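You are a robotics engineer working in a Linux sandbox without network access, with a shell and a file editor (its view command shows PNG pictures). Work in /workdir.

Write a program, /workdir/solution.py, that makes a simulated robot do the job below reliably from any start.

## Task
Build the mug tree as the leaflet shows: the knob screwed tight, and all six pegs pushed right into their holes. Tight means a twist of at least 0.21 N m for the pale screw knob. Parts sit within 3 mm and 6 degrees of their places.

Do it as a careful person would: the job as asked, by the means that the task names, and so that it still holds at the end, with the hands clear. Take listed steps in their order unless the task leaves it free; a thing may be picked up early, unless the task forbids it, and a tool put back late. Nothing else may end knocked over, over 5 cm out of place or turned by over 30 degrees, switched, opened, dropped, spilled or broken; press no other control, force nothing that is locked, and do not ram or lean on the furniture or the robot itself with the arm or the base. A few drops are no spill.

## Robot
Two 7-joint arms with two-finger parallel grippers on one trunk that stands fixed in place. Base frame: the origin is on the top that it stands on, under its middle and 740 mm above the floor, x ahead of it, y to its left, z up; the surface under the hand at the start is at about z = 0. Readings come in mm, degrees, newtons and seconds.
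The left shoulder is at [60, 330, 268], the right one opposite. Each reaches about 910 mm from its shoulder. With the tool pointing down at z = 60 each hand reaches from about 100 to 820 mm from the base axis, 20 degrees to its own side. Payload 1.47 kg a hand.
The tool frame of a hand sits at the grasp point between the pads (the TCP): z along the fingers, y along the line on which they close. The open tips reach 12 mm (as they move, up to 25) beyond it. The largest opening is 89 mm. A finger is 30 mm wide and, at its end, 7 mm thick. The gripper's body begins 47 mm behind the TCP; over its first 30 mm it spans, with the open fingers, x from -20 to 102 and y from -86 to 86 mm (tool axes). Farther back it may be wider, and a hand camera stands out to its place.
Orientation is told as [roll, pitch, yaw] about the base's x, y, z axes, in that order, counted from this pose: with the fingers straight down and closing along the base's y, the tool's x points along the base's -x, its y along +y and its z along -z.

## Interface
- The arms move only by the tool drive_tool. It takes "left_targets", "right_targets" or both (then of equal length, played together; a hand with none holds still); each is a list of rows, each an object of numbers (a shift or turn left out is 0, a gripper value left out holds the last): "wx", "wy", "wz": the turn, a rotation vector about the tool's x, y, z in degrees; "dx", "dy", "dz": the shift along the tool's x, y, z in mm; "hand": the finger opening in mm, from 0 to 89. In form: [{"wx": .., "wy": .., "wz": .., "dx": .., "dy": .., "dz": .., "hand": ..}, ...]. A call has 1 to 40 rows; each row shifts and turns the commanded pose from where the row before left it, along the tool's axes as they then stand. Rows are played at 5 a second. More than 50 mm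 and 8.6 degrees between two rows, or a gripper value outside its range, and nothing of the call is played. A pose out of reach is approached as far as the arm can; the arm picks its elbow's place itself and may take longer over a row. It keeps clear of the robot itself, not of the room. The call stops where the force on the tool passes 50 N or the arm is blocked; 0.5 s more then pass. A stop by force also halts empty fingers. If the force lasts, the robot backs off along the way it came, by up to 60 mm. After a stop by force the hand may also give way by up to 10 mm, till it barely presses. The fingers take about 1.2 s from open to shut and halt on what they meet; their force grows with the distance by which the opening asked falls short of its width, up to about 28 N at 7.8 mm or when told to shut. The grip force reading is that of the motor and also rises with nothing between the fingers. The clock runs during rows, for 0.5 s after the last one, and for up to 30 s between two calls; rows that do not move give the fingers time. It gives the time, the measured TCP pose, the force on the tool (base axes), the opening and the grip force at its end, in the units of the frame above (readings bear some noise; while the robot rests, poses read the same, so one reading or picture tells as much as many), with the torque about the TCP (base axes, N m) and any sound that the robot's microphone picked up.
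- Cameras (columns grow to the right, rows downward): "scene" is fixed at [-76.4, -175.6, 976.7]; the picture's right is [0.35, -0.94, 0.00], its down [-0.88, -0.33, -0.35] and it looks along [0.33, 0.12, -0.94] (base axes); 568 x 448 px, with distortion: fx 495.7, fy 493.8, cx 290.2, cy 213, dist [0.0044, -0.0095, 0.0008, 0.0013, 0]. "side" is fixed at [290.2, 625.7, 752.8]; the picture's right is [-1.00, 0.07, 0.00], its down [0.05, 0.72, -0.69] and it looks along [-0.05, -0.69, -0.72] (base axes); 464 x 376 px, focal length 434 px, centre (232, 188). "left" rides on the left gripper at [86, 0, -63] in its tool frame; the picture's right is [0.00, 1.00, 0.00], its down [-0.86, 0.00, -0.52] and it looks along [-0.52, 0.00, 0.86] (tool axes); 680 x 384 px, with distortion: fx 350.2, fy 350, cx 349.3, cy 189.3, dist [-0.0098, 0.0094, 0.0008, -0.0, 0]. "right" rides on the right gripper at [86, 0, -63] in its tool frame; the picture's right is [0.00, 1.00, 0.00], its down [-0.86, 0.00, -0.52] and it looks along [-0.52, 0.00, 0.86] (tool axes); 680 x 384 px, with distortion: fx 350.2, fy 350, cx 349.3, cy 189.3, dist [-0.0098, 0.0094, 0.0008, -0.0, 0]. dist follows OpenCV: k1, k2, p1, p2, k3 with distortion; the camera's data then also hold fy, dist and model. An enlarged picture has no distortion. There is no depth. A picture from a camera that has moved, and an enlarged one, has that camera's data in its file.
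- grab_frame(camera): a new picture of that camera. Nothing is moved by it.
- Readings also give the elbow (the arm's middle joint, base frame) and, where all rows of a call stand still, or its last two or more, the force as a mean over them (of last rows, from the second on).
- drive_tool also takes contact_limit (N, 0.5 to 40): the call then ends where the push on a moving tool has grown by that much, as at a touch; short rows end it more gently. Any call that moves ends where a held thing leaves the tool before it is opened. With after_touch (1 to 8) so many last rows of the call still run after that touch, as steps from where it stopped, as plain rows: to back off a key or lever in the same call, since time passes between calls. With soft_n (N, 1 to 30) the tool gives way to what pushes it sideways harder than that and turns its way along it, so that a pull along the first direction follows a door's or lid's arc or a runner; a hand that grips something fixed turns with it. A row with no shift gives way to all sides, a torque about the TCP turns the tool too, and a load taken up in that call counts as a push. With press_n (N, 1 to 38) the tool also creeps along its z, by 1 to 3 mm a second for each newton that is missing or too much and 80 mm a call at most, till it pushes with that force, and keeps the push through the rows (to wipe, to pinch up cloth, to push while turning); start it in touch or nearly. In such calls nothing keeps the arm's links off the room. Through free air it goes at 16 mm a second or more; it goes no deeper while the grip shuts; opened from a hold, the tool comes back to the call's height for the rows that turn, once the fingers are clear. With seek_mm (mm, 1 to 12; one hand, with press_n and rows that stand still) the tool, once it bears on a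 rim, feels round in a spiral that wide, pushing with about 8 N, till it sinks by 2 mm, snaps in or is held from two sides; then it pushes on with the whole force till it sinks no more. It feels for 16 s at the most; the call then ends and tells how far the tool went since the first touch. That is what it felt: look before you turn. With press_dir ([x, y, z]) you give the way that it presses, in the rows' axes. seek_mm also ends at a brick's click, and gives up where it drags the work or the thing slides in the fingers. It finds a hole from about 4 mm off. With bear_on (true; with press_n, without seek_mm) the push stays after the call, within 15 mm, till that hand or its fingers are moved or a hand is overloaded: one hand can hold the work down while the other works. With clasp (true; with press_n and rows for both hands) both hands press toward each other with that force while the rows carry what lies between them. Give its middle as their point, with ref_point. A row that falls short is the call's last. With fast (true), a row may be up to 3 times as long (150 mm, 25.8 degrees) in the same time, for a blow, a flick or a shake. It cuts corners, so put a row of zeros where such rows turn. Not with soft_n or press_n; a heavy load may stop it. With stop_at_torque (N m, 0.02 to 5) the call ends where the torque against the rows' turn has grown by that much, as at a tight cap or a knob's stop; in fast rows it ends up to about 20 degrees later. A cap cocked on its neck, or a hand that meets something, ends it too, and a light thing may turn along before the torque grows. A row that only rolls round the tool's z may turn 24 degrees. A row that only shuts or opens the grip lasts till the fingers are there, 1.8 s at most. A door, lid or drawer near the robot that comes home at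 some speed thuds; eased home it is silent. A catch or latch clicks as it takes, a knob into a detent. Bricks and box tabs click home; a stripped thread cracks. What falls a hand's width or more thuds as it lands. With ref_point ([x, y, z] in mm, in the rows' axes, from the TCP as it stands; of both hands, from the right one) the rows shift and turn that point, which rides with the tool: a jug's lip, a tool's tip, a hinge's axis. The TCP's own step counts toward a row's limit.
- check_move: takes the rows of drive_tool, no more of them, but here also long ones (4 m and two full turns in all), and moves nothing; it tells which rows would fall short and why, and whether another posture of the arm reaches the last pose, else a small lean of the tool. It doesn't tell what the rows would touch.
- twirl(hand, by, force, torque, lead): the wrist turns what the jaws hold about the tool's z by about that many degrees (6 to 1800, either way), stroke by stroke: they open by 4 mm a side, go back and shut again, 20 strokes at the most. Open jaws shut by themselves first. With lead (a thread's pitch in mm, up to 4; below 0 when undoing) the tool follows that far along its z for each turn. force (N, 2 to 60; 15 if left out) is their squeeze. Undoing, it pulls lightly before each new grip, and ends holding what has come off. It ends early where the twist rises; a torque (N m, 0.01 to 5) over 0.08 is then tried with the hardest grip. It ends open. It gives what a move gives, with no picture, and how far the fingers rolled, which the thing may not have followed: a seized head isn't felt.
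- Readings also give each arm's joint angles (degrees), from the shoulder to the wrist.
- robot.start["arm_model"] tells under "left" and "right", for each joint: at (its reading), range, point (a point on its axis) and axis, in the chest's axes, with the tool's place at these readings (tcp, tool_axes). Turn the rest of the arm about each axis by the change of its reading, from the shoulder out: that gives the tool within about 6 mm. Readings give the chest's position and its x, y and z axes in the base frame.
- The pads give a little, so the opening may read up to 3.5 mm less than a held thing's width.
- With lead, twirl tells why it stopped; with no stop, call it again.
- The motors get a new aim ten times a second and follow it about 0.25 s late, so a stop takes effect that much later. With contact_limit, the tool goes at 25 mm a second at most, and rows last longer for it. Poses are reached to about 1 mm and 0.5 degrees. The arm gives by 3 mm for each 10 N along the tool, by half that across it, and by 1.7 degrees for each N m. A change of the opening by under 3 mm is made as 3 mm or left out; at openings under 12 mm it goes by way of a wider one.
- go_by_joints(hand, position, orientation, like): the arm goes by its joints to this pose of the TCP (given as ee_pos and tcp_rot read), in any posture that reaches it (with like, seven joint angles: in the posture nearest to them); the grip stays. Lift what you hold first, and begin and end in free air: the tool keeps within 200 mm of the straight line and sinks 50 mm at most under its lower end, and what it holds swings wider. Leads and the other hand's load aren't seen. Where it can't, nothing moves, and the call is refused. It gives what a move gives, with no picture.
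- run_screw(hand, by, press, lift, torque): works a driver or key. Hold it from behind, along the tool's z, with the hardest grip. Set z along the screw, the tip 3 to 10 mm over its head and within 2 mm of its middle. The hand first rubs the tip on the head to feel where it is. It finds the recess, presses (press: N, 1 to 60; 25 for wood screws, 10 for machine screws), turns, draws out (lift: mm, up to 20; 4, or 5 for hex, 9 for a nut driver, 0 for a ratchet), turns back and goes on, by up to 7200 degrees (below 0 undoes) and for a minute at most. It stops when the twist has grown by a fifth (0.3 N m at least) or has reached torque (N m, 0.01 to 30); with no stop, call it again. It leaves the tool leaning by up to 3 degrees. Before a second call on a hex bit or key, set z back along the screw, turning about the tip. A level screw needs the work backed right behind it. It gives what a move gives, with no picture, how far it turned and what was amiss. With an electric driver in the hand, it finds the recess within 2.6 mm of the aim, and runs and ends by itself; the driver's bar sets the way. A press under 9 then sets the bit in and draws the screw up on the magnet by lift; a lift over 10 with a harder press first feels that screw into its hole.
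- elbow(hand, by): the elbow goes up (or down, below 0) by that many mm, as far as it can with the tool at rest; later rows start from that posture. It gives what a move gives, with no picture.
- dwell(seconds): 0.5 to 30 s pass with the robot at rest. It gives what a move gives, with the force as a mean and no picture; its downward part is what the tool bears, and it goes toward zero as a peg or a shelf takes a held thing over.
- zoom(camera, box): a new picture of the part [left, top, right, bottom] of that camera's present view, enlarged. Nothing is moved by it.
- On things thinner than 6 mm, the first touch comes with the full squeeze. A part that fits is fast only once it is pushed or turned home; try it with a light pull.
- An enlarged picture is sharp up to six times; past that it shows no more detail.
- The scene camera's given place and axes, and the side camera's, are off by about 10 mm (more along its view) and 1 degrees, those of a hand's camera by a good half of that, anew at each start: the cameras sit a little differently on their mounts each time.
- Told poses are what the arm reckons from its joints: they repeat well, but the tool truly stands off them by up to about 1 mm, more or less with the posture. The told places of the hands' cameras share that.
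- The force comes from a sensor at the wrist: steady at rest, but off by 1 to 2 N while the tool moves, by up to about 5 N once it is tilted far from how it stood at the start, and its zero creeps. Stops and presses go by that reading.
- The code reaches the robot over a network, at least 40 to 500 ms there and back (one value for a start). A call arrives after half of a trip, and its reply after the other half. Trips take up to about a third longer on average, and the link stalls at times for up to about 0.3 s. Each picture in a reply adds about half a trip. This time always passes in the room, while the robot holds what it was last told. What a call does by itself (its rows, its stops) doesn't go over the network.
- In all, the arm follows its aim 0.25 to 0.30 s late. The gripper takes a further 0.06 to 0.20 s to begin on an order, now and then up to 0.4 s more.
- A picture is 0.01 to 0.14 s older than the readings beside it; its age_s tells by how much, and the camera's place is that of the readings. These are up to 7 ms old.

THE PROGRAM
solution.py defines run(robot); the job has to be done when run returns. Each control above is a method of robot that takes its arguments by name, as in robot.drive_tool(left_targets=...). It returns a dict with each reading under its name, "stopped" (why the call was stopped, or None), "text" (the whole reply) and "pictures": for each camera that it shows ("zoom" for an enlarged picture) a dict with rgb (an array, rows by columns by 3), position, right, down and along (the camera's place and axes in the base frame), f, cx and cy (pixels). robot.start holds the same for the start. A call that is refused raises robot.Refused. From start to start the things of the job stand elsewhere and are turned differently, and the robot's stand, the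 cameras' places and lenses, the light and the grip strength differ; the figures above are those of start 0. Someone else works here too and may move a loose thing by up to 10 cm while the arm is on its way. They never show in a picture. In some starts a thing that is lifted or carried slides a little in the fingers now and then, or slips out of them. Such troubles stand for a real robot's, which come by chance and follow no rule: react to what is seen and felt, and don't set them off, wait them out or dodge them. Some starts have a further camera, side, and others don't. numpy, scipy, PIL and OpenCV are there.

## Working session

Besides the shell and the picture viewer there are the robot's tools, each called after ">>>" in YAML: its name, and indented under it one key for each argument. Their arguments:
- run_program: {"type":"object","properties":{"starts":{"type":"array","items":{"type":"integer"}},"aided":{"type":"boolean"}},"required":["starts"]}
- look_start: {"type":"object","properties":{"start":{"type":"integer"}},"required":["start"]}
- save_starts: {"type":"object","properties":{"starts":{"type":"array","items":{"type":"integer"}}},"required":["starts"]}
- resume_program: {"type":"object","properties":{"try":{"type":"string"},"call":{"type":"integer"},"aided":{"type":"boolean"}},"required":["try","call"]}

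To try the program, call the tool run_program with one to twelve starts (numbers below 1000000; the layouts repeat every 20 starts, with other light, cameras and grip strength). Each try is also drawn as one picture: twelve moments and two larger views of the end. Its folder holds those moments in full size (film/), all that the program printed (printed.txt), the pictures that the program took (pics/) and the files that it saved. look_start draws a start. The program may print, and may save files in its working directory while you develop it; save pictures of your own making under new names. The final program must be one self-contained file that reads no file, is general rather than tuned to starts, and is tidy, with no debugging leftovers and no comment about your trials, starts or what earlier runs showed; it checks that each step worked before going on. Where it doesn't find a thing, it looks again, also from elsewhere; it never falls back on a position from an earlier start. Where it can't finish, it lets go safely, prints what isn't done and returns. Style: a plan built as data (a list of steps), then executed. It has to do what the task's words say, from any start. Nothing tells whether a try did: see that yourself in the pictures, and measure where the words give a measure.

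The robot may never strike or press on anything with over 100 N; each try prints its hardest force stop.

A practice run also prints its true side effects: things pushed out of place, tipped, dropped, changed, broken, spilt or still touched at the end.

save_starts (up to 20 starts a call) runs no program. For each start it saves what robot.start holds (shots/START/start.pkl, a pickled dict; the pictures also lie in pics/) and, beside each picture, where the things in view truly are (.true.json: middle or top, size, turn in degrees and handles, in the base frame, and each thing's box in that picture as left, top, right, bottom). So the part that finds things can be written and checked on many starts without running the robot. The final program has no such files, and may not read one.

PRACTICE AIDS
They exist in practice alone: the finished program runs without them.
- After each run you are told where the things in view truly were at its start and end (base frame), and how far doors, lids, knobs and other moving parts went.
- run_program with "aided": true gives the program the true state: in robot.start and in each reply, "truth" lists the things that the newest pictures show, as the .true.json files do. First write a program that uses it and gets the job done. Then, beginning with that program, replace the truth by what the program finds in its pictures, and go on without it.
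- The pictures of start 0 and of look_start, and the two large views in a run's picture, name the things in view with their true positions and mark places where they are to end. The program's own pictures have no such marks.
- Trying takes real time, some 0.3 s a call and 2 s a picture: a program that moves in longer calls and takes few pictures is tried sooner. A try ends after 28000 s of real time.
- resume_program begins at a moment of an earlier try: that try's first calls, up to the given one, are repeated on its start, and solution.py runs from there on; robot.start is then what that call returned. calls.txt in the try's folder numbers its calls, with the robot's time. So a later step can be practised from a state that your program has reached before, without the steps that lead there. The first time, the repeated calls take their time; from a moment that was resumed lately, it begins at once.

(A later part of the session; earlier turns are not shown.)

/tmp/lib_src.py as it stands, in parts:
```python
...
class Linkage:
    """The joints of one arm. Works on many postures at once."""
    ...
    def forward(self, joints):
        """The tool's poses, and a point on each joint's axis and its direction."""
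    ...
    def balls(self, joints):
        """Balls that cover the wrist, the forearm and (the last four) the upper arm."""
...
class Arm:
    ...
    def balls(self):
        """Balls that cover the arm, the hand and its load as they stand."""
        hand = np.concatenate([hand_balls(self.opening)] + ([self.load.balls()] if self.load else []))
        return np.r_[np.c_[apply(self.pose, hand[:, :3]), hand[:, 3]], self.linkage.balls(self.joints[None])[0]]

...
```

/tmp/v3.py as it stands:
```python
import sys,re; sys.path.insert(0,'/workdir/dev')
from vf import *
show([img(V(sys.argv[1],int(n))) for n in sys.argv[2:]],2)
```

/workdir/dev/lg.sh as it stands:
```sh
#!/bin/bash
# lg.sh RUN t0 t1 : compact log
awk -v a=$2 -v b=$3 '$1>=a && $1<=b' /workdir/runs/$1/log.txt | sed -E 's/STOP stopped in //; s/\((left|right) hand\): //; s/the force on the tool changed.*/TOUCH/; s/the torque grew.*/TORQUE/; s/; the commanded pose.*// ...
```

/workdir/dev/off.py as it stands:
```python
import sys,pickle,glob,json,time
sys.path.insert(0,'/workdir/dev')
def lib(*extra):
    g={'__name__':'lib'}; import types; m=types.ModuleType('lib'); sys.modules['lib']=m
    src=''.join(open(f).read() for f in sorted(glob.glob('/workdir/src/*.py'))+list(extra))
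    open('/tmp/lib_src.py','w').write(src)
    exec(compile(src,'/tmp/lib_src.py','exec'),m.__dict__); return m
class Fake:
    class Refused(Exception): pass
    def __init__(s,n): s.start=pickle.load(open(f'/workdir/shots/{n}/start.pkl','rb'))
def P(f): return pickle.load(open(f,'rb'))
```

```bash
cd /workdir; grep -E "STOCK" runs/022_start87/log.txt | cut -c1-700; W=250 dev/lg.sh 022_start87 455 478 | grep -E "fit#|PIC"; echo; grep -B3 -A3 "leant" runs/022_start86/log.txt | grep -v "fit#" | cut -c1-330 | head -24; grep STOCK runs/022_start86/log.txt | cut -c1-600;  python3 /tmp/v3.py 022_start87 4 5 6 $(W=250 dev/lg.sh 022_start87 455 458 | grep PIC | awk '{print $3}')
```

```text
  33.4 STOCK foot [ 335.7  284.1] [('peg', 313, 89, 56, 0), ('peg', 272, 113, 56, 0), ('peg', 247, 73, 56, 0), ('peg', 288, 48, 56, 0), ('collar', 332, 476, 10, 0), ('spacer', 452, 222, 26, 0), ('peg', 221, 31, 56, 0), ('hub', 177, 328, 25, -7), ('knob', 423, 161, 24, 0), ('peg', 693, -599, 56, 0), ('hub', 237, 513, 25, 16), ('mallet', 598, -236, 122, 0)] leaflet (array([ 500.,  530.]), np.float64(5.0)) wall (array([ 1.,  0.,  0.]), np.float64(805.0))
 457.0 PIC 41 right fetch>take>look

 257.8 PIC 33 right set_down>measure_load>look [('foot',364,-110,141,-78,0),('hub',364,-110,225,3,0),('hub',364,-110,123,-57,0),('spacer',364,-110,174,-168,0),('collar',364,-110,260,147,0)]
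 257.8    held v33 knob [-2.1  0.  16.2] -> [-3.   0.1 15.7] turn0.1 ag1.00
 260.7 r set_down>steer>move n3 {'contact_limit': 6} p[ 467.4   34.    61.7] F[-0.5  3.3 -1.6] tw-0.02 o30.3 J[ 38  63  40  75 -78 114 150] STOP stopped in row 3 (right hand): the arm was blocked (forearm on something outside); the com ['the right forearm leant on something, up to 54 N', 'hardest press of base, trunk or arm so f
 262.7 r set_down>steer>move n10 {'contact_limit': 3} p[ 470.2   35.5   59.4] F[-0.4  3.1 -1.8] tw-0.01 o30.3 J[ 38  64  40  75 -78 113 150] STOP stopped in row 7 (right hand): the arm was blocked (forearm on something outside); the com ['the right forearm leant on something, up to 58 N', 'hardest press of base, trunk or arm so 
 264.1 r set_down>release>set_fingers n1  p[ 470.    35.3   58.9] F[-0.5  3.1 -1. ] tw-0.01 o55.2 J[ 38  64  40  75 -78 113 151]  ['the right forearm leant on something, up to 9 N', 'hardest press of base, trunk or arm so far: 57 N', 'stops so far: 2']
 265.4 r relocate>set_down>move n3  p[ 451.9   64.7   74.4] F[-0.9  3.3 -1.5] tw-0.02 o55.2 J[ 44  65  40  68 -77 116 148] STOP stopped in row 3 (right hand): the arm was blocked; the commanded pose is now the measured ['the right forearm leant on something, up to 41 N', 'hardest press of base, trunk or arm so far: 57 N', 'stops
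 270.4 r grasp_options>park>travel n19  p[ 320.5 -432.1  408.9] F[ 0.   0.4 -0.3] tw-0.01 o55.2 J[-24 -36   1 119   1  97  67]  ['hardest press of base, trunk or arm so far: 57 N', 'stops so far: 3']
 275.5 l take>go>travel n14  p[ 475.6   21.8  130.7] F[-0.2  0.  -0.3] tw-0.00 o54.9 J[  32   15    5  114   -1   50 -113]  ['hardest press of base, trunk or arm so far: 57 N', 'stops so far: 3']
 275.5 PIC 34 left fetch>take>look [('foot',364,-110,141,-78,0),('hub',365,-110,225,4,0),('hub',365,-110,123,-57,0),('spacer',364,-110,174,-167,0),('collar',364,-110,260,147,0)]
  30.1 STOCK foot [ 364.1 -109.3] [('peg', 195, -388, 56, 0), ('peg', 253, -352, 56, 0), ('peg', 217, -295, 56, 0), ('peg', 242, -399, 56, 0), ('peg', 206, -341, 56, 0), ('peg', 263, -306, 56, 0), ('collar', 508, -203, 10, 0), ('knob', 381, -305, 16, -83), ('spacer', 405, 220, 26, 0), ('hub', 142, -88, 25, -15), ('hub', 213, -192, 25, -58)] leaflet (array([ 535.,  145.]), np.float64(10.999999999999998)) wall (array([ 1.,  0.,  0.]), np.float64(855.0))
 303.0 STOCK foot [ 364.3 -107.5] [('peg', 241, -399, 56, 0), ('peg', 195, -388, 56, 0), ('peg', 205, -341, 56, 0), ('peg', 216, -295, 56, 0), ('peg', 251, -352, 56, 0), ('peg', 262, -306, 56, 0), ('knob', 514, -8, 16, -39)] leaflet (array([ 535.,  145.]), np.float64(10.999999999999998)) wall (array([ 0.6,  0.8,  0. ]), np.float64(870.0))
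```

View /workdir/dev/m.png

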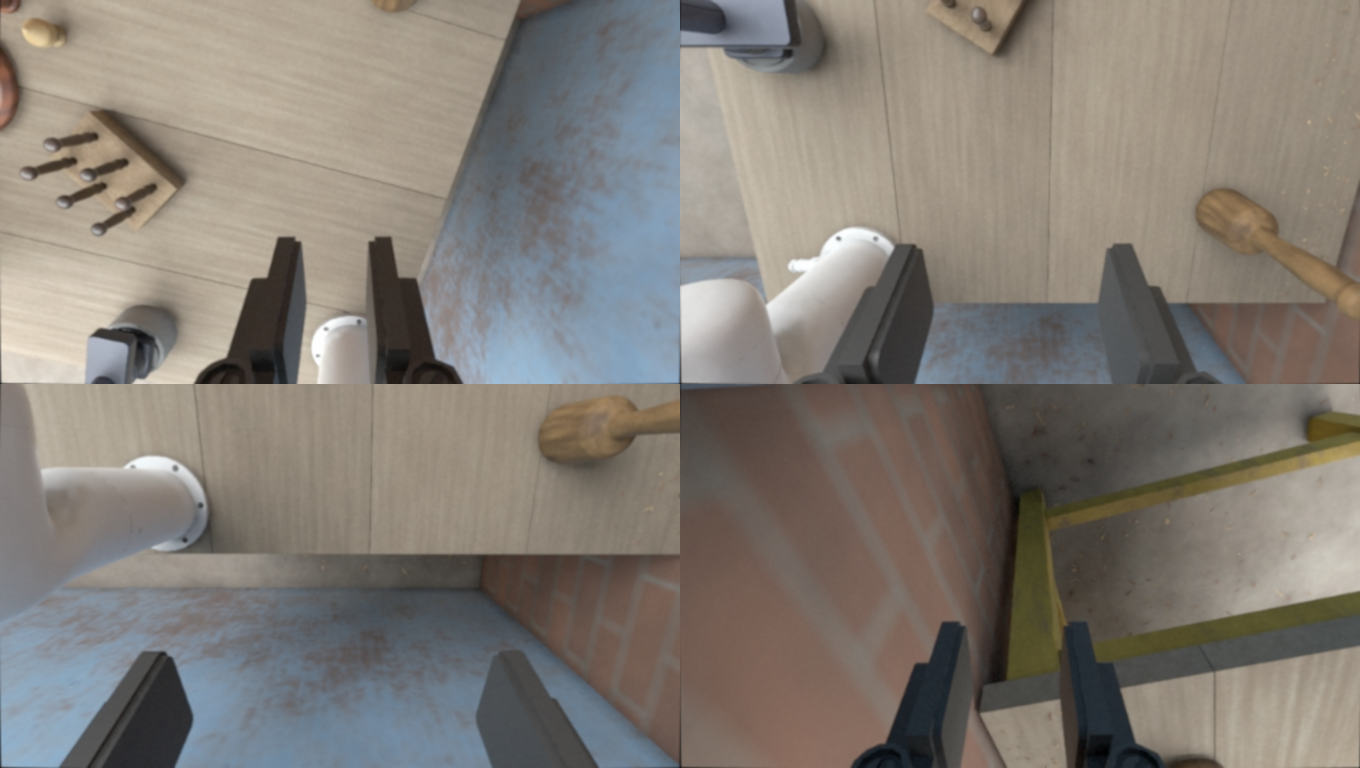

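```bash
cd /workdir; J=1 W=250 dev/lg.sh 022_start86 224 266 | grep -vE "measure_held|fit#" | cut -c1-200; cat > /tmp/k.py <<'E'
import sys,re; sys.path.insert(0,'/workdir/dev')
from vf import *
st=P('/workdir/runs/022_start86/start.pkl'); Lk=Linkage(st,'right')
j=np.array([[38,63,40,75,-78,114,150.]]); T,pts,ax=Lk.forward(j); print(T[0]); print(pts[0]); print(ax[0]); print(Lk.balls(j)[0])
print([ (t['name'],t['centre'],t.get('size')) for t in st['truth']][-3:])
E
python3 /tmp/k.py; ls runs/022_start86/film | head -20
```

```text
 225.2 r stack n6 p[362.8 -110.4 365.6] F[-0.3 0.4 -0.4] tw-0.02 o60.3 J[-1 -23 28 114 11 87 5] 
 225.2 PIC 30 right stack>look
 225.2 ===== knob onto its thread
 229.3 r grasp_options>park>travel n9 p[319.6 -429.2 410.7] F[0.1 0.3 -0.1] tw-0.01 o60.3 J[-7 -36 -8 118 -5 98 -59] 
 236.4 r take>go>travel n18 p[385.7 -352.4 116.1] F[0.2 -0.6 0.2] tw-0.00 o55.2 J[-24 -9 6 147 28 57 46] 
 236.4 PIC 31 right relocate>take>look
 240.4 r take>steer n3 p[384.8 -341.6 85.9] F[0.3 -0.5 0.3] tw-0.00 o55.2 J[-22 -5 7 150 32 50 44] 
 243.3 r take>steer n3 c5 p[381.8 -318.6 38.7] F[0.6 -0.8 0.] tw-0.00 o55.2 J[-19 2 10 152 38 40 41] 
 245.2 r take>steer n2 c5 p[381.6 -315.6 29.6] F[0.4 -0.8 0.5] tw-0.00 o55.2 J[-18 3 10 152 39 38 40] 
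 245.2 PIC 32 right relocate>take>look
 247.5 r relocate>take>set_fingers n1 p[381.7 -315.6 29.6] F[0.6 -0.8 0.7] tw0.00 o31.2 J[-18 3 10 152 39 38 40] 
 249.3 r relocate>take n5 p[381.9 -315.9 60.4] F[0.5 -0.6 -0.5] tw-0.01 o31.2 J[-19 -2 9 152 35 44 44] 
 250.6 r relocate>take n3 p[381. -316.3 119.6] F[0.6 -0.7 -0.5] tw-0.01 o31.2 J[-20 -12 8 150 31 56 50] 
 257.8 r set_down>go>travel n27 p[463.2 32.2 81.3] F[-0.3 3.3 -1.4] tw-0.01 o30.3 J[37 62 42 76 -77 116 148] 
 257.8 PIC 33 right set_down>measure_load>look
 257.8 held v33 knob [-2.1 0. 16.2] -> [-3. 0.1 15.7] turn0.1 ag1.00
 260.7 r set_down>steer n3 c6 p[467.4 34. 61.7] F[-0.5 3.3 -1.6] tw-0.02 o30.3 J[38 63 40 75 -78 114 150] row 3 the arm was blocked (forearm on something outside); the com ['the right forearm leant on
 262.7 r set_down>steer n10 c3 p[470.2 35.5 59.4] F[-0.4 3.1 -1.8] tw-0.01 o30.3 J[38 64 40 75 -78 113 150] row 7 the arm was blocked (forearm on something outside); the com ['the right forearm leant 
 264.1 r set_down>release>set_fingers n1 p[470. 35.3 58.9] F[-0.5 3.1 -1.] tw-0.01 o55.2 J[38 64 40 75 -78 113 151] ['the right forearm leant on something, up to 9 N', 'hardest press of base, trunk or
 265.4 r relocate>set_down n3 p[451.9 64.7 74.4] F[-0.9 3.3 -1.5] tw-0.02 o55.2 J[44 65 40 68 -77 116 148] row 3 the arm was blocked
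[[  0.18  -0.87   0.47 472.59]
 [ -0.37  -0.5   -0.78  31.75]
 [  0.91  -0.03  -0.41  67.65]
 [  0.     0.     0.     1.  ]]
[[  60.1  -329.9   268.  ]
 [  60.1  -329.9   268.  ]
 [ 265.87 -169.1   400.99]
 [ 259.48 -131.33  365.17]
 [ 336.45  182.35  227.26]
 [ 336.45  182.35  227.26]
 [ 402.76  149.31  128.83]]
[[ 0.    0.    1.  ]
 [-0.62  0.79  0.  ]
 [ 0.7   0.55  0.45]
 [-0.7   0.42  0.57]
 [ 0.06  0.84 -0.54]
 [-0.84 -0.25 -0.48]
 [ 0.47 -0.78 -0.41]]
[[ 336.45  182.35  227.26   64.  ]
 [ 331.96  123.68  265.18   60.  ]
 [ 327.47   65.02  303.1    56.  ]
 [ 322.98    6.35  341.03   54.  ]
 [ 318.49  -52.31  378.95   58.  ]
 [ 259.48 -131.33  365.17   72.  ]
 [ 191.69 -198.85  332.14   62.  ]
 [ 125.89 -264.37  300.07   66.  ]
 [  60.1  -329.9   268.     72.  ]]
[('short red collar', [507.0, -205.0, 10.0], [36.0, 36.0, 20.0]), ('pale screw knob', [380.0, -308.0, 16.0], [31.0, 31.0, 48.0]), ('mug tree leaflet', [629.0, 169.0, 133.0], [420.0, 193.0, 265.0])]
00_0s.png
01_42s.png
02_65s.png
03_110s.png
04_167s.png
05_214s.png
06_303s.png
07_384s.png
08_539s.png
09_740s.png
10_823s.png
11_946s.png
```

```bash
cd /workdir; wc -l src/*.py; cat src/00_head.py src/10_arm.py
```

```text
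   118 src/00_head.py
   288 src/10_arm.py
   477 src/20_vision.py
   222 src/25_find.py
   148 src/30_room.py
   223 src/40_bench.py
   284 src/50_hands.py
   418 src/60_tree.py
    42 src/70_plan.py
  2220 total
"""Builds the mug tree: hub, spacer, hub, collar and knob on the rod, then six pegs.

Lengths are in mm, angles in degrees, poses are 4 x 4 matrices in the base frame.
"""
import contextlib
import copy
import itertools
from dataclasses import dataclass, field
from functools import cached_property

import cv2
import numpy as np
from scipy.spatial.transform import Rotation


class Trouble(Exception):
    """A step did not go as planned."""


class Lost(Trouble):
    """Something is not where it was thought to be."""


class Misjudged(Trouble):
    """Seen from near, a thing is turned otherwise than was planned for."""


class Misheld(Trouble):
    """A part has shifted in the fingers past telling how."""


class NoWay(Trouble):
    """An arm cannot get to where it is needed."""


# ---------------------------------------------------------------- geometry

UP = np.array([0.0, 0.0, 1.0])
FINGERS_DOWN = np.diag([-1.0, 1.0, -1.0])


def norm(v):
    return np.linalg.norm(v, axis=-1)


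def unit(v):
    v = np.asarray(v, float)
    return v / (norm(v)[..., None] + 1e-12)


def wrap(angle, period=360.0):
    return (angle + period / 2) % period - period / 2


def bearing(v):
    return np.degrees(np.arctan2(v[..., 1], v[..., 0]))


def heading(angle, rise=0.0):
    """The unit vector with this bearing and this rise over the horizontal."""
    a, r = np.radians(angle), np.radians(rise)
    return np.stack([np.cos(a) * np.cos(r), np.sin(a) * np.cos(r), np.sin(r) + 0 * a], -1)


def angle_between(a, b):
    return np.degrees(np.arccos(np.clip(np.sum(unit(a) * unit(b), -1), -1, 1)))


def rotation(vector):
    """Matrices of rotation vectors."""
    vector = np.asarray(vector, float)
    matrices = Rotation.from_rotvec(vector.reshape(-1, 3), degrees=True).as_matrix()
    return matrices.reshape(vector.shape[:-1] + (3, 3))


def rotation_vector(R):
    return Rotation.from_matrix(R.reshape(-1, 3, 3)).as_rotvec(degrees=True).reshape(R.shape[:-2] + (3,))


def attitude(yaw, lean=0.0):
    """Fingers down, leaning with the camera's side low (lean > 0), then turned by yaw."""
    return rotation(UP * yaw) @ rotation([0.0, -lean, 0.0]) @ FINGERS_DOWN


def pose(position, R=np.eye(3)):
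    T = np.eye(4)
    T[:3, :3], T[:3, 3] = R, position
    return T


def pose_with(point, at, R):
    """The pose of orientation R that has the tool's `point` at `at`."""
    return pose(np.asarray(at, float) - R @ np.asarray(point, float), R)


def apply(T, points):
    return np.asarray(points, float) @ T[:3, :3].T + T[:3, 3]


def shifted(T, shift):
    return pose(T[:3, 3] + shift, T[:3, :3])


def backed(T, distance):
    return shifted(T, -distance * T[:3, 2])


def turned(R, centre):
    """The motion that rotates by R about a point."""
    return pose(centre - R @ centre, R)


def upright(position, yaw=0.0):
    return pose(position, rotation(UP * yaw))


def inverse(T):
    return np.linalg.inv(T)


# ---------------------------------------------------------------- arms

ROW_SHIFT, ROW_TURN, ROWS_A_CALL = 45.0, 8.0, 40
WIDE_OPEN, EMPTY = 89.0, 4.0
STRAIGHT_ELBOW = 24.0
CAMERA_PLACE = np.array([86.0, 0.0, -63.0])
CAMERA_AXES = rotation([0.0, -31.218, 0.0]) @ rotation(UP * 90)


def fingertip_reach(opening):
    """How far the fingertips stand beyond the TCP; they swing on links of 55 mm."""
    return np.sqrt(55.0 ** 2 - (opening / 2 - 8.93) ** 2) - 31.5


def hand_balls(opening):
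    """Balls (x, y, z, radius in the tool frame) that cover a hand."""
    half, tip = opening / 2, fingertip_reach(opening)
    balls = [(86, 0, -63, 24), (52, 0, -78, 14), (0, 0, -68, 21), (0, 0, -140, 44), (0, 0, -185, 48), (0, 0, -245, 58)]
    for s in (-1, 1):
        balls += [(x, s * (half + 3.5), tip - 4, 4.5) for x in (-11, 0, 11)]
        balls += [(x, s * (half + 6), tip - 21, 8) for x in (-7, 7)]
        balls += [(0, s * (half + 12), tip - 40, 15), (0, s * (half + 25), tip - 60, 17),
                  (0, s * 32, -68, 21), (0, s * 18, -103, 37)]
    return np.array(balls, float)


def line(start, goal, count):
    """Poses along the straight way from start to goal, without the start."""
    s = np.arange(1, count + 1)[:, None] / count
    path = np.tile(np.eye(4), (count, 1, 1))
    path[:, :3, 3] = start[:3, 3] + s * (goal[:3, 3] - start[:3, 3])
    path[:, :3, :3] = rotation(s * rotation_vector(goal[:3, :3] @ start[:3, :3].T)) @ start[:3, :3]
    return path


def lengths(start, path):
    """The shift and the turn of each step of a path."""
    before = np.concatenate([start[None], path[:-1]])
    turn = rotation_vector(path[:, :3, :3] @ before[:, :3, :3].transpose(0, 2, 1))
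    return norm(path[:, :3, 3] - before[:, :3, 3]), norm(turn)


def resample(start, path, step=ROW_SHIFT, turn=ROW_TURN):
    """The same way in steps of at most this size, with a gentle start and end."""
    shifts, turns = lengths(start, path)
    run = np.r_[0, np.cumsum(np.maximum(shifts / step, turns / turn) + 1e-9)]
    ease = min(0.3, run[-1] / 2) if run[-1] * np.max(step) > 30 else 0.0
    marks = np.linspace(ease, run[-1] - ease, int(np.ceil(run[-1] - 2 * ease)) + 1)
    marks = np.r_[marks, run[-1]] if ease else marks[1:]
    poses = np.concatenate([start[None], path])
    index = np.clip(np.searchsorted(run, marks) - 1, 0, len(path) - 1)
    s = ((marks - run[index]) / (run[index + 1] - run[index]))[:, None]
    a, b = poses[index], poses[index + 1]
    out = a.copy()
    out[:, :3, 3] += s * (b[:, :3, 3] - a[:, :3, 3])
    out[:, :3, :3] = rotation(s * rotation_vector(b[:, :3, :3] @ a[:, :3, :3].transpose(0, 2, 1))) @ a[:, :3, :3]
    return out


def rows_for(start, path, opening=None):
    """A path as rows of drive_tool."""
    rows = []
    for before, after in zip([start, *path], path):
        step = inverse(before) @ after
        values = np.r_[step[:3, 3], rotation_vector(step[:3, :3])]
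        rows.append({key: round(float(v), 4) for key, v in zip(("dx", "dy", "dz", "wx", "wy", "wz"), values)})
        if opening is not None:
            rows[-1]["hand"] = float(opening)
    return rows


class Linkage:
    """The joints of one arm. Works on many postures at once."""

    def __init__(self, start, side):
        model = start["arm_model"][side]
        chest = pose(start["chest position"], np.array(start["chest axes"]).T)
        self.zero = np.array(model["at"])
        self.low, self.high = np.array(model["range"], float).T
        self.points = apply(chest, model["point"])
        self.axes = unit(np.array(model["axis"]) @ chest[:3, :3].T)
        self.tool = chest @ pose(model["tcp"], np.array(model["tool_axes"]).T)
        self.shoulder = self.points[1]
        self.skew = np.cross(np.eye(3), self.axes[:, None])

    def forward(self, joints):
        """The tool's poses, and a point on each joint's axis and its direction."""
        angle = np.radians(joints - self.zero)[..., None, None]
        turns = np.eye(3) + np.sin(angle) * self.skew + (1 - np.cos(angle)) * (self.skew @ self.skew)
        R, t = np.tile(np.eye(3), (len(joints), 1, 1)), np.zeros((len(joints), 3))
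        points, axes = np.empty((2, len(joints), 7, 3))
        for i in range(7):
            points[:, i], axes[:, i] = R @ self.points[i] + t, R @ self.axes[i]
            R = R @ turns[:, i]
            t = points[:, i] - R @ self.points[i]
        T = np.tile(np.eye(4), (len(joints), 1, 1))
        T[:, :3, :3], T[:, :3, 3] = R @ self.tool[:3, :3], R @ self.tool[:3, 3] + t
        return T, points, axes

    def follow(self, joints, paths):
        """The postures along paths, by least joint motion as the robot does it, and how far each falls short."""
        joints = np.tile(np.asarray(joints, float), (len(paths), 1))
        joints[:, 3] = np.maximum(joints[:, 3], STRAIGHT_ELBOW + 4)
        postures, short = [], []
        for goal in paths.transpose(1, 0, 2, 3):
            for _ in range(3):
                T, points, axes = self.forward(joints)
                turn = np.radians(rotation_vector(goal[:, :3, :3] @ T[:, :3, :3].transpose(0, 2, 1)))
                error = np.c_[(goal[:, :3, 3] - T[:, :3, 3]) / 300, turn]
                J = np.concatenate([np.cross(axes, T[:, None, :3, 3] - points) / 300, axes], -1)
                step = J @ np.linalg.solve(J.transpose(0, 2, 1) @ J + 1e-4 * np.eye(6), error[..., None])
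                step = np.degrees(step[..., 0])
                joints = np.clip(joints + step / np.maximum(norm(step)[:, None] / 30, 1), self.low, self.high)
            postures.append(joints)
            short.append(300 * norm(error))
        return np.stack(postures, 1), np.stack(short, 1)

    def slack(self, joints):
        """How far the joint that is nearest to an end of its range is from it."""
        return np.minimum(np.minimum(joints - self.low, self.high - joints).min(-1), joints[..., 3] - STRAIGHT_ELBOW)

    def balls(self, joints):
        """Balls that cover the wrist, the forearm and (the last four) the upper arm."""
        _, points, axes = self.forward(joints)
        wrist, elbow = points[:, 5], points[:, 3]
        back = axes[:, 4] * np.sign(np.sum(axes[:, 4] * (elbow - wrist), -1))[:, None]
        centres = [wrist + back * d for d in (0, 70, 140, 210, 280)]
        centres += [self.shoulder + (elbow - self.shoulder) * s for s in (1.0, 0.66, 0.33, 0.0)]
        radii = np.broadcast_to([64, 60, 56, 54, 58, 72, 62, 66, 72], (len(joints), 9))
        return np.concatenate([np.stack(centres, 1), radii[..., None]], -1)


class Arm:
    """One arm: its readings, the pose it was last told to take, and its moves.

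    `load` is the thing in its fingers, in the tool frame. `duty` tells what keeps it where it is, if anything.
    """

    def __init__(self, rig, side):
        self.rig, self.side = rig, side
        self.linkage = Linkage(rig.robot.start, side)
        self.aim = self.pose
        self.load = self.duty = None

    def reading(self, name):
        return np.array(self.rig.readings[f"{self.side}_{name}"], float)

    @property
    def pose(self):
        R = Rotation.from_euler("xyz", self.reading("tcp_rot"), degrees=True).as_matrix()
        return pose(self.reading("ee_pos"), R @ FINGERS_DOWN)

    @property
    def joints(self):
        return self.reading("joint angles")

    @property
    def opening(self):
        return float(self.reading("opening"))

    @property
    def force(self):
        return self.reading("contact_force")

    @property
    def twist(self):
        return -float(self.reading("ft_torque") @ self.pose[:3, 2])

    @property
    def carried(self):
        """The load in the base frame."""
        return self.load.moved(self.pose)

    def balls(self):
        """Balls that cover the arm, the hand and its load as they stand."""
        hand = np.concatenate([hand_balls(self.opening)] + ([self.load.balls()] if self.load else []))
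        return np.r_[np.c_[apply(self.pose, hand[:, :3]), hand[:, 3]], self.linkage.balls(self.joints[None])[0]]

    def drive(self, rows, **options):
        """Plays rows, and makes sure that the load is still there. Returns the robot's reply."""
        opening = self.opening
        reply = self.rig.call("drive_tool", **{f"{self.side}_targets": rows}, **options)
        if self.load and self.opening < max(opening - 3, EMPTY):
            self.rig.call("dwell", seconds=1.0)
            if self.opening < EMPTY:
                name, self.load, self.aim = self.load.shape.name, None, self.pose
                raise Lost(f"the {name} slipped out of the fingers")
        return reply

    def follow(self, path, opening=None, pushing=False, **options):
        """Drives along poses. Returns why the robot stopped short, or None.

        A tool that is `pushing` is meant to stand off its aim.
        """
        for first in range(0, len(path), ROWS_A_CALL):
            part = path[first:first + ROWS_A_CALL]
            reply = self.drive(rows_for(self.aim, part, opening), **options)
            on_course = pushing or self.is_at(part[-1])
            self.aim = part[-1] if on_course and not reply["stopped"] else self.pose
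            if reply["stopped"]:
                return reply["stopped"]
        return None

    def is_at(self, T, shift=4.0, turn=2.0):
        return bool((np.ravel(lengths(self.pose, T[None])) < (shift, turn)).all())

    def move(self, goal, step=ROW_SHIFT, **options):
        return self.follow(resample(self.aim, goal[None], step), **options)

    def steer(self, goal, step=ROW_SHIFT, **options):
        """Moves by as much as the measured pose is off the goal, which makes up for friction in the joints."""
        return self.move(goal @ inverse(self.pose) @ self.aim, step, **options)

    def roll(self, angle, opening, step=23.5, lead=0.0, **options):
        """Sets the fingers, then turns about the tool's z, going along it by `lead` for each full turn."""
        parts = np.linspace(0, angle, int(np.ceil(abs(angle) / step)) + 1)
        return self.follow(np.array([self.aim @ upright(UP * lead * a / 360, a) for a in parts]), opening, **options)

    def roll_room(self, way):
        """How far the tool can still roll that way (+1 or -1) before the wrist nears its end."""
        path = np.array([self.aim @ upright(0, way * angle) for angle in range(0, 361, 10)])
        wrist = np.abs(self.linkage.follow(self.joints, path[None])[0][0, :, 6])
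        beyond = (wrist[1:] > self.linkage.high[6] - 12) & (np.diff(wrist) >= 0)
        return 10.0 * np.argmax(np.r_[beyond, True])

    def rest(self, rows=3):
        """Stands still, which gives the force as a mean."""
        self.follow(np.array([self.aim] * rows), pushing=True)
        return self.force

    def set_fingers(self, opening):
        self.follow(self.aim[None], opening, pushing=True)
        return self.opening

    def release(self, opening):
        self.load = self.duty = None
        self.set_fingers(opening)

    def bear_down(self, force):
        """Presses straight down, and goes on doing so while the other hand works."""
        self.drive([{"dz": 0.0}] * 2, press_n=force, press_dir=(-self.pose[2, :3]).tolist(), bear_on=True)
        self.aim = self.pose

    @property
    def crooked(self):
        """Whether the elbow has wandered far to one side, as it does over many moves."""
        return abs(self.joints[2]) > 25

    def straighten(self):
        """Brings a crooked arm back to a plain posture at the same pose. Needs free air round it."""
        if self.crooked and not self.load:
            plain = np.array([0, -35, 0, 120, 0, 90, self.joints[6]])
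            start = self.linkage.forward(plain[None])[0][0]
            like = self.linkage.follow(plain, line(start, self.aim, 12)[None])[0][0, -1]
            with contextlib.suppress(Trouble):
                self.rig.call("go_by_joints", hand=self.side, position=self.reading("ee_pos").tolist(),
                              orientation=self.reading("tcp_rot").tolist(), like=like.tolist())
            self.aim = self.pose

    def can_follow(self, path):
        """Asks the robot itself, which knows its own body best."""
        rows = rows_for(self.aim, resample(self.aim, path, 100, 20)[:ROWS_A_CALL])
        try:
            return "would fall short" not in self.rig.robot.check_move(**{f"{self.side}_targets": rows})["text"]
        except self.rig.robot.Refused:
            return True


class Rig:
    """The robot with its newest readings."""

    def __init__(self, robot):
        self.robot = robot
        self.readings = dict(robot.start)
        self.arms = [Arm(self, side) for side in ("left", "right")]

    def call(self, control, **arguments):
        try:
            reply = getattr(self.robot, control)(**arguments)
        except self.robot.Refused as refusal:
            raise Trouble(f"{control} was refused: {refusal}") from refusal
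        self.readings.update(reply)
        return reply

    def other(self, arm):
        return self.arms[arm is self.arms[0]]
```

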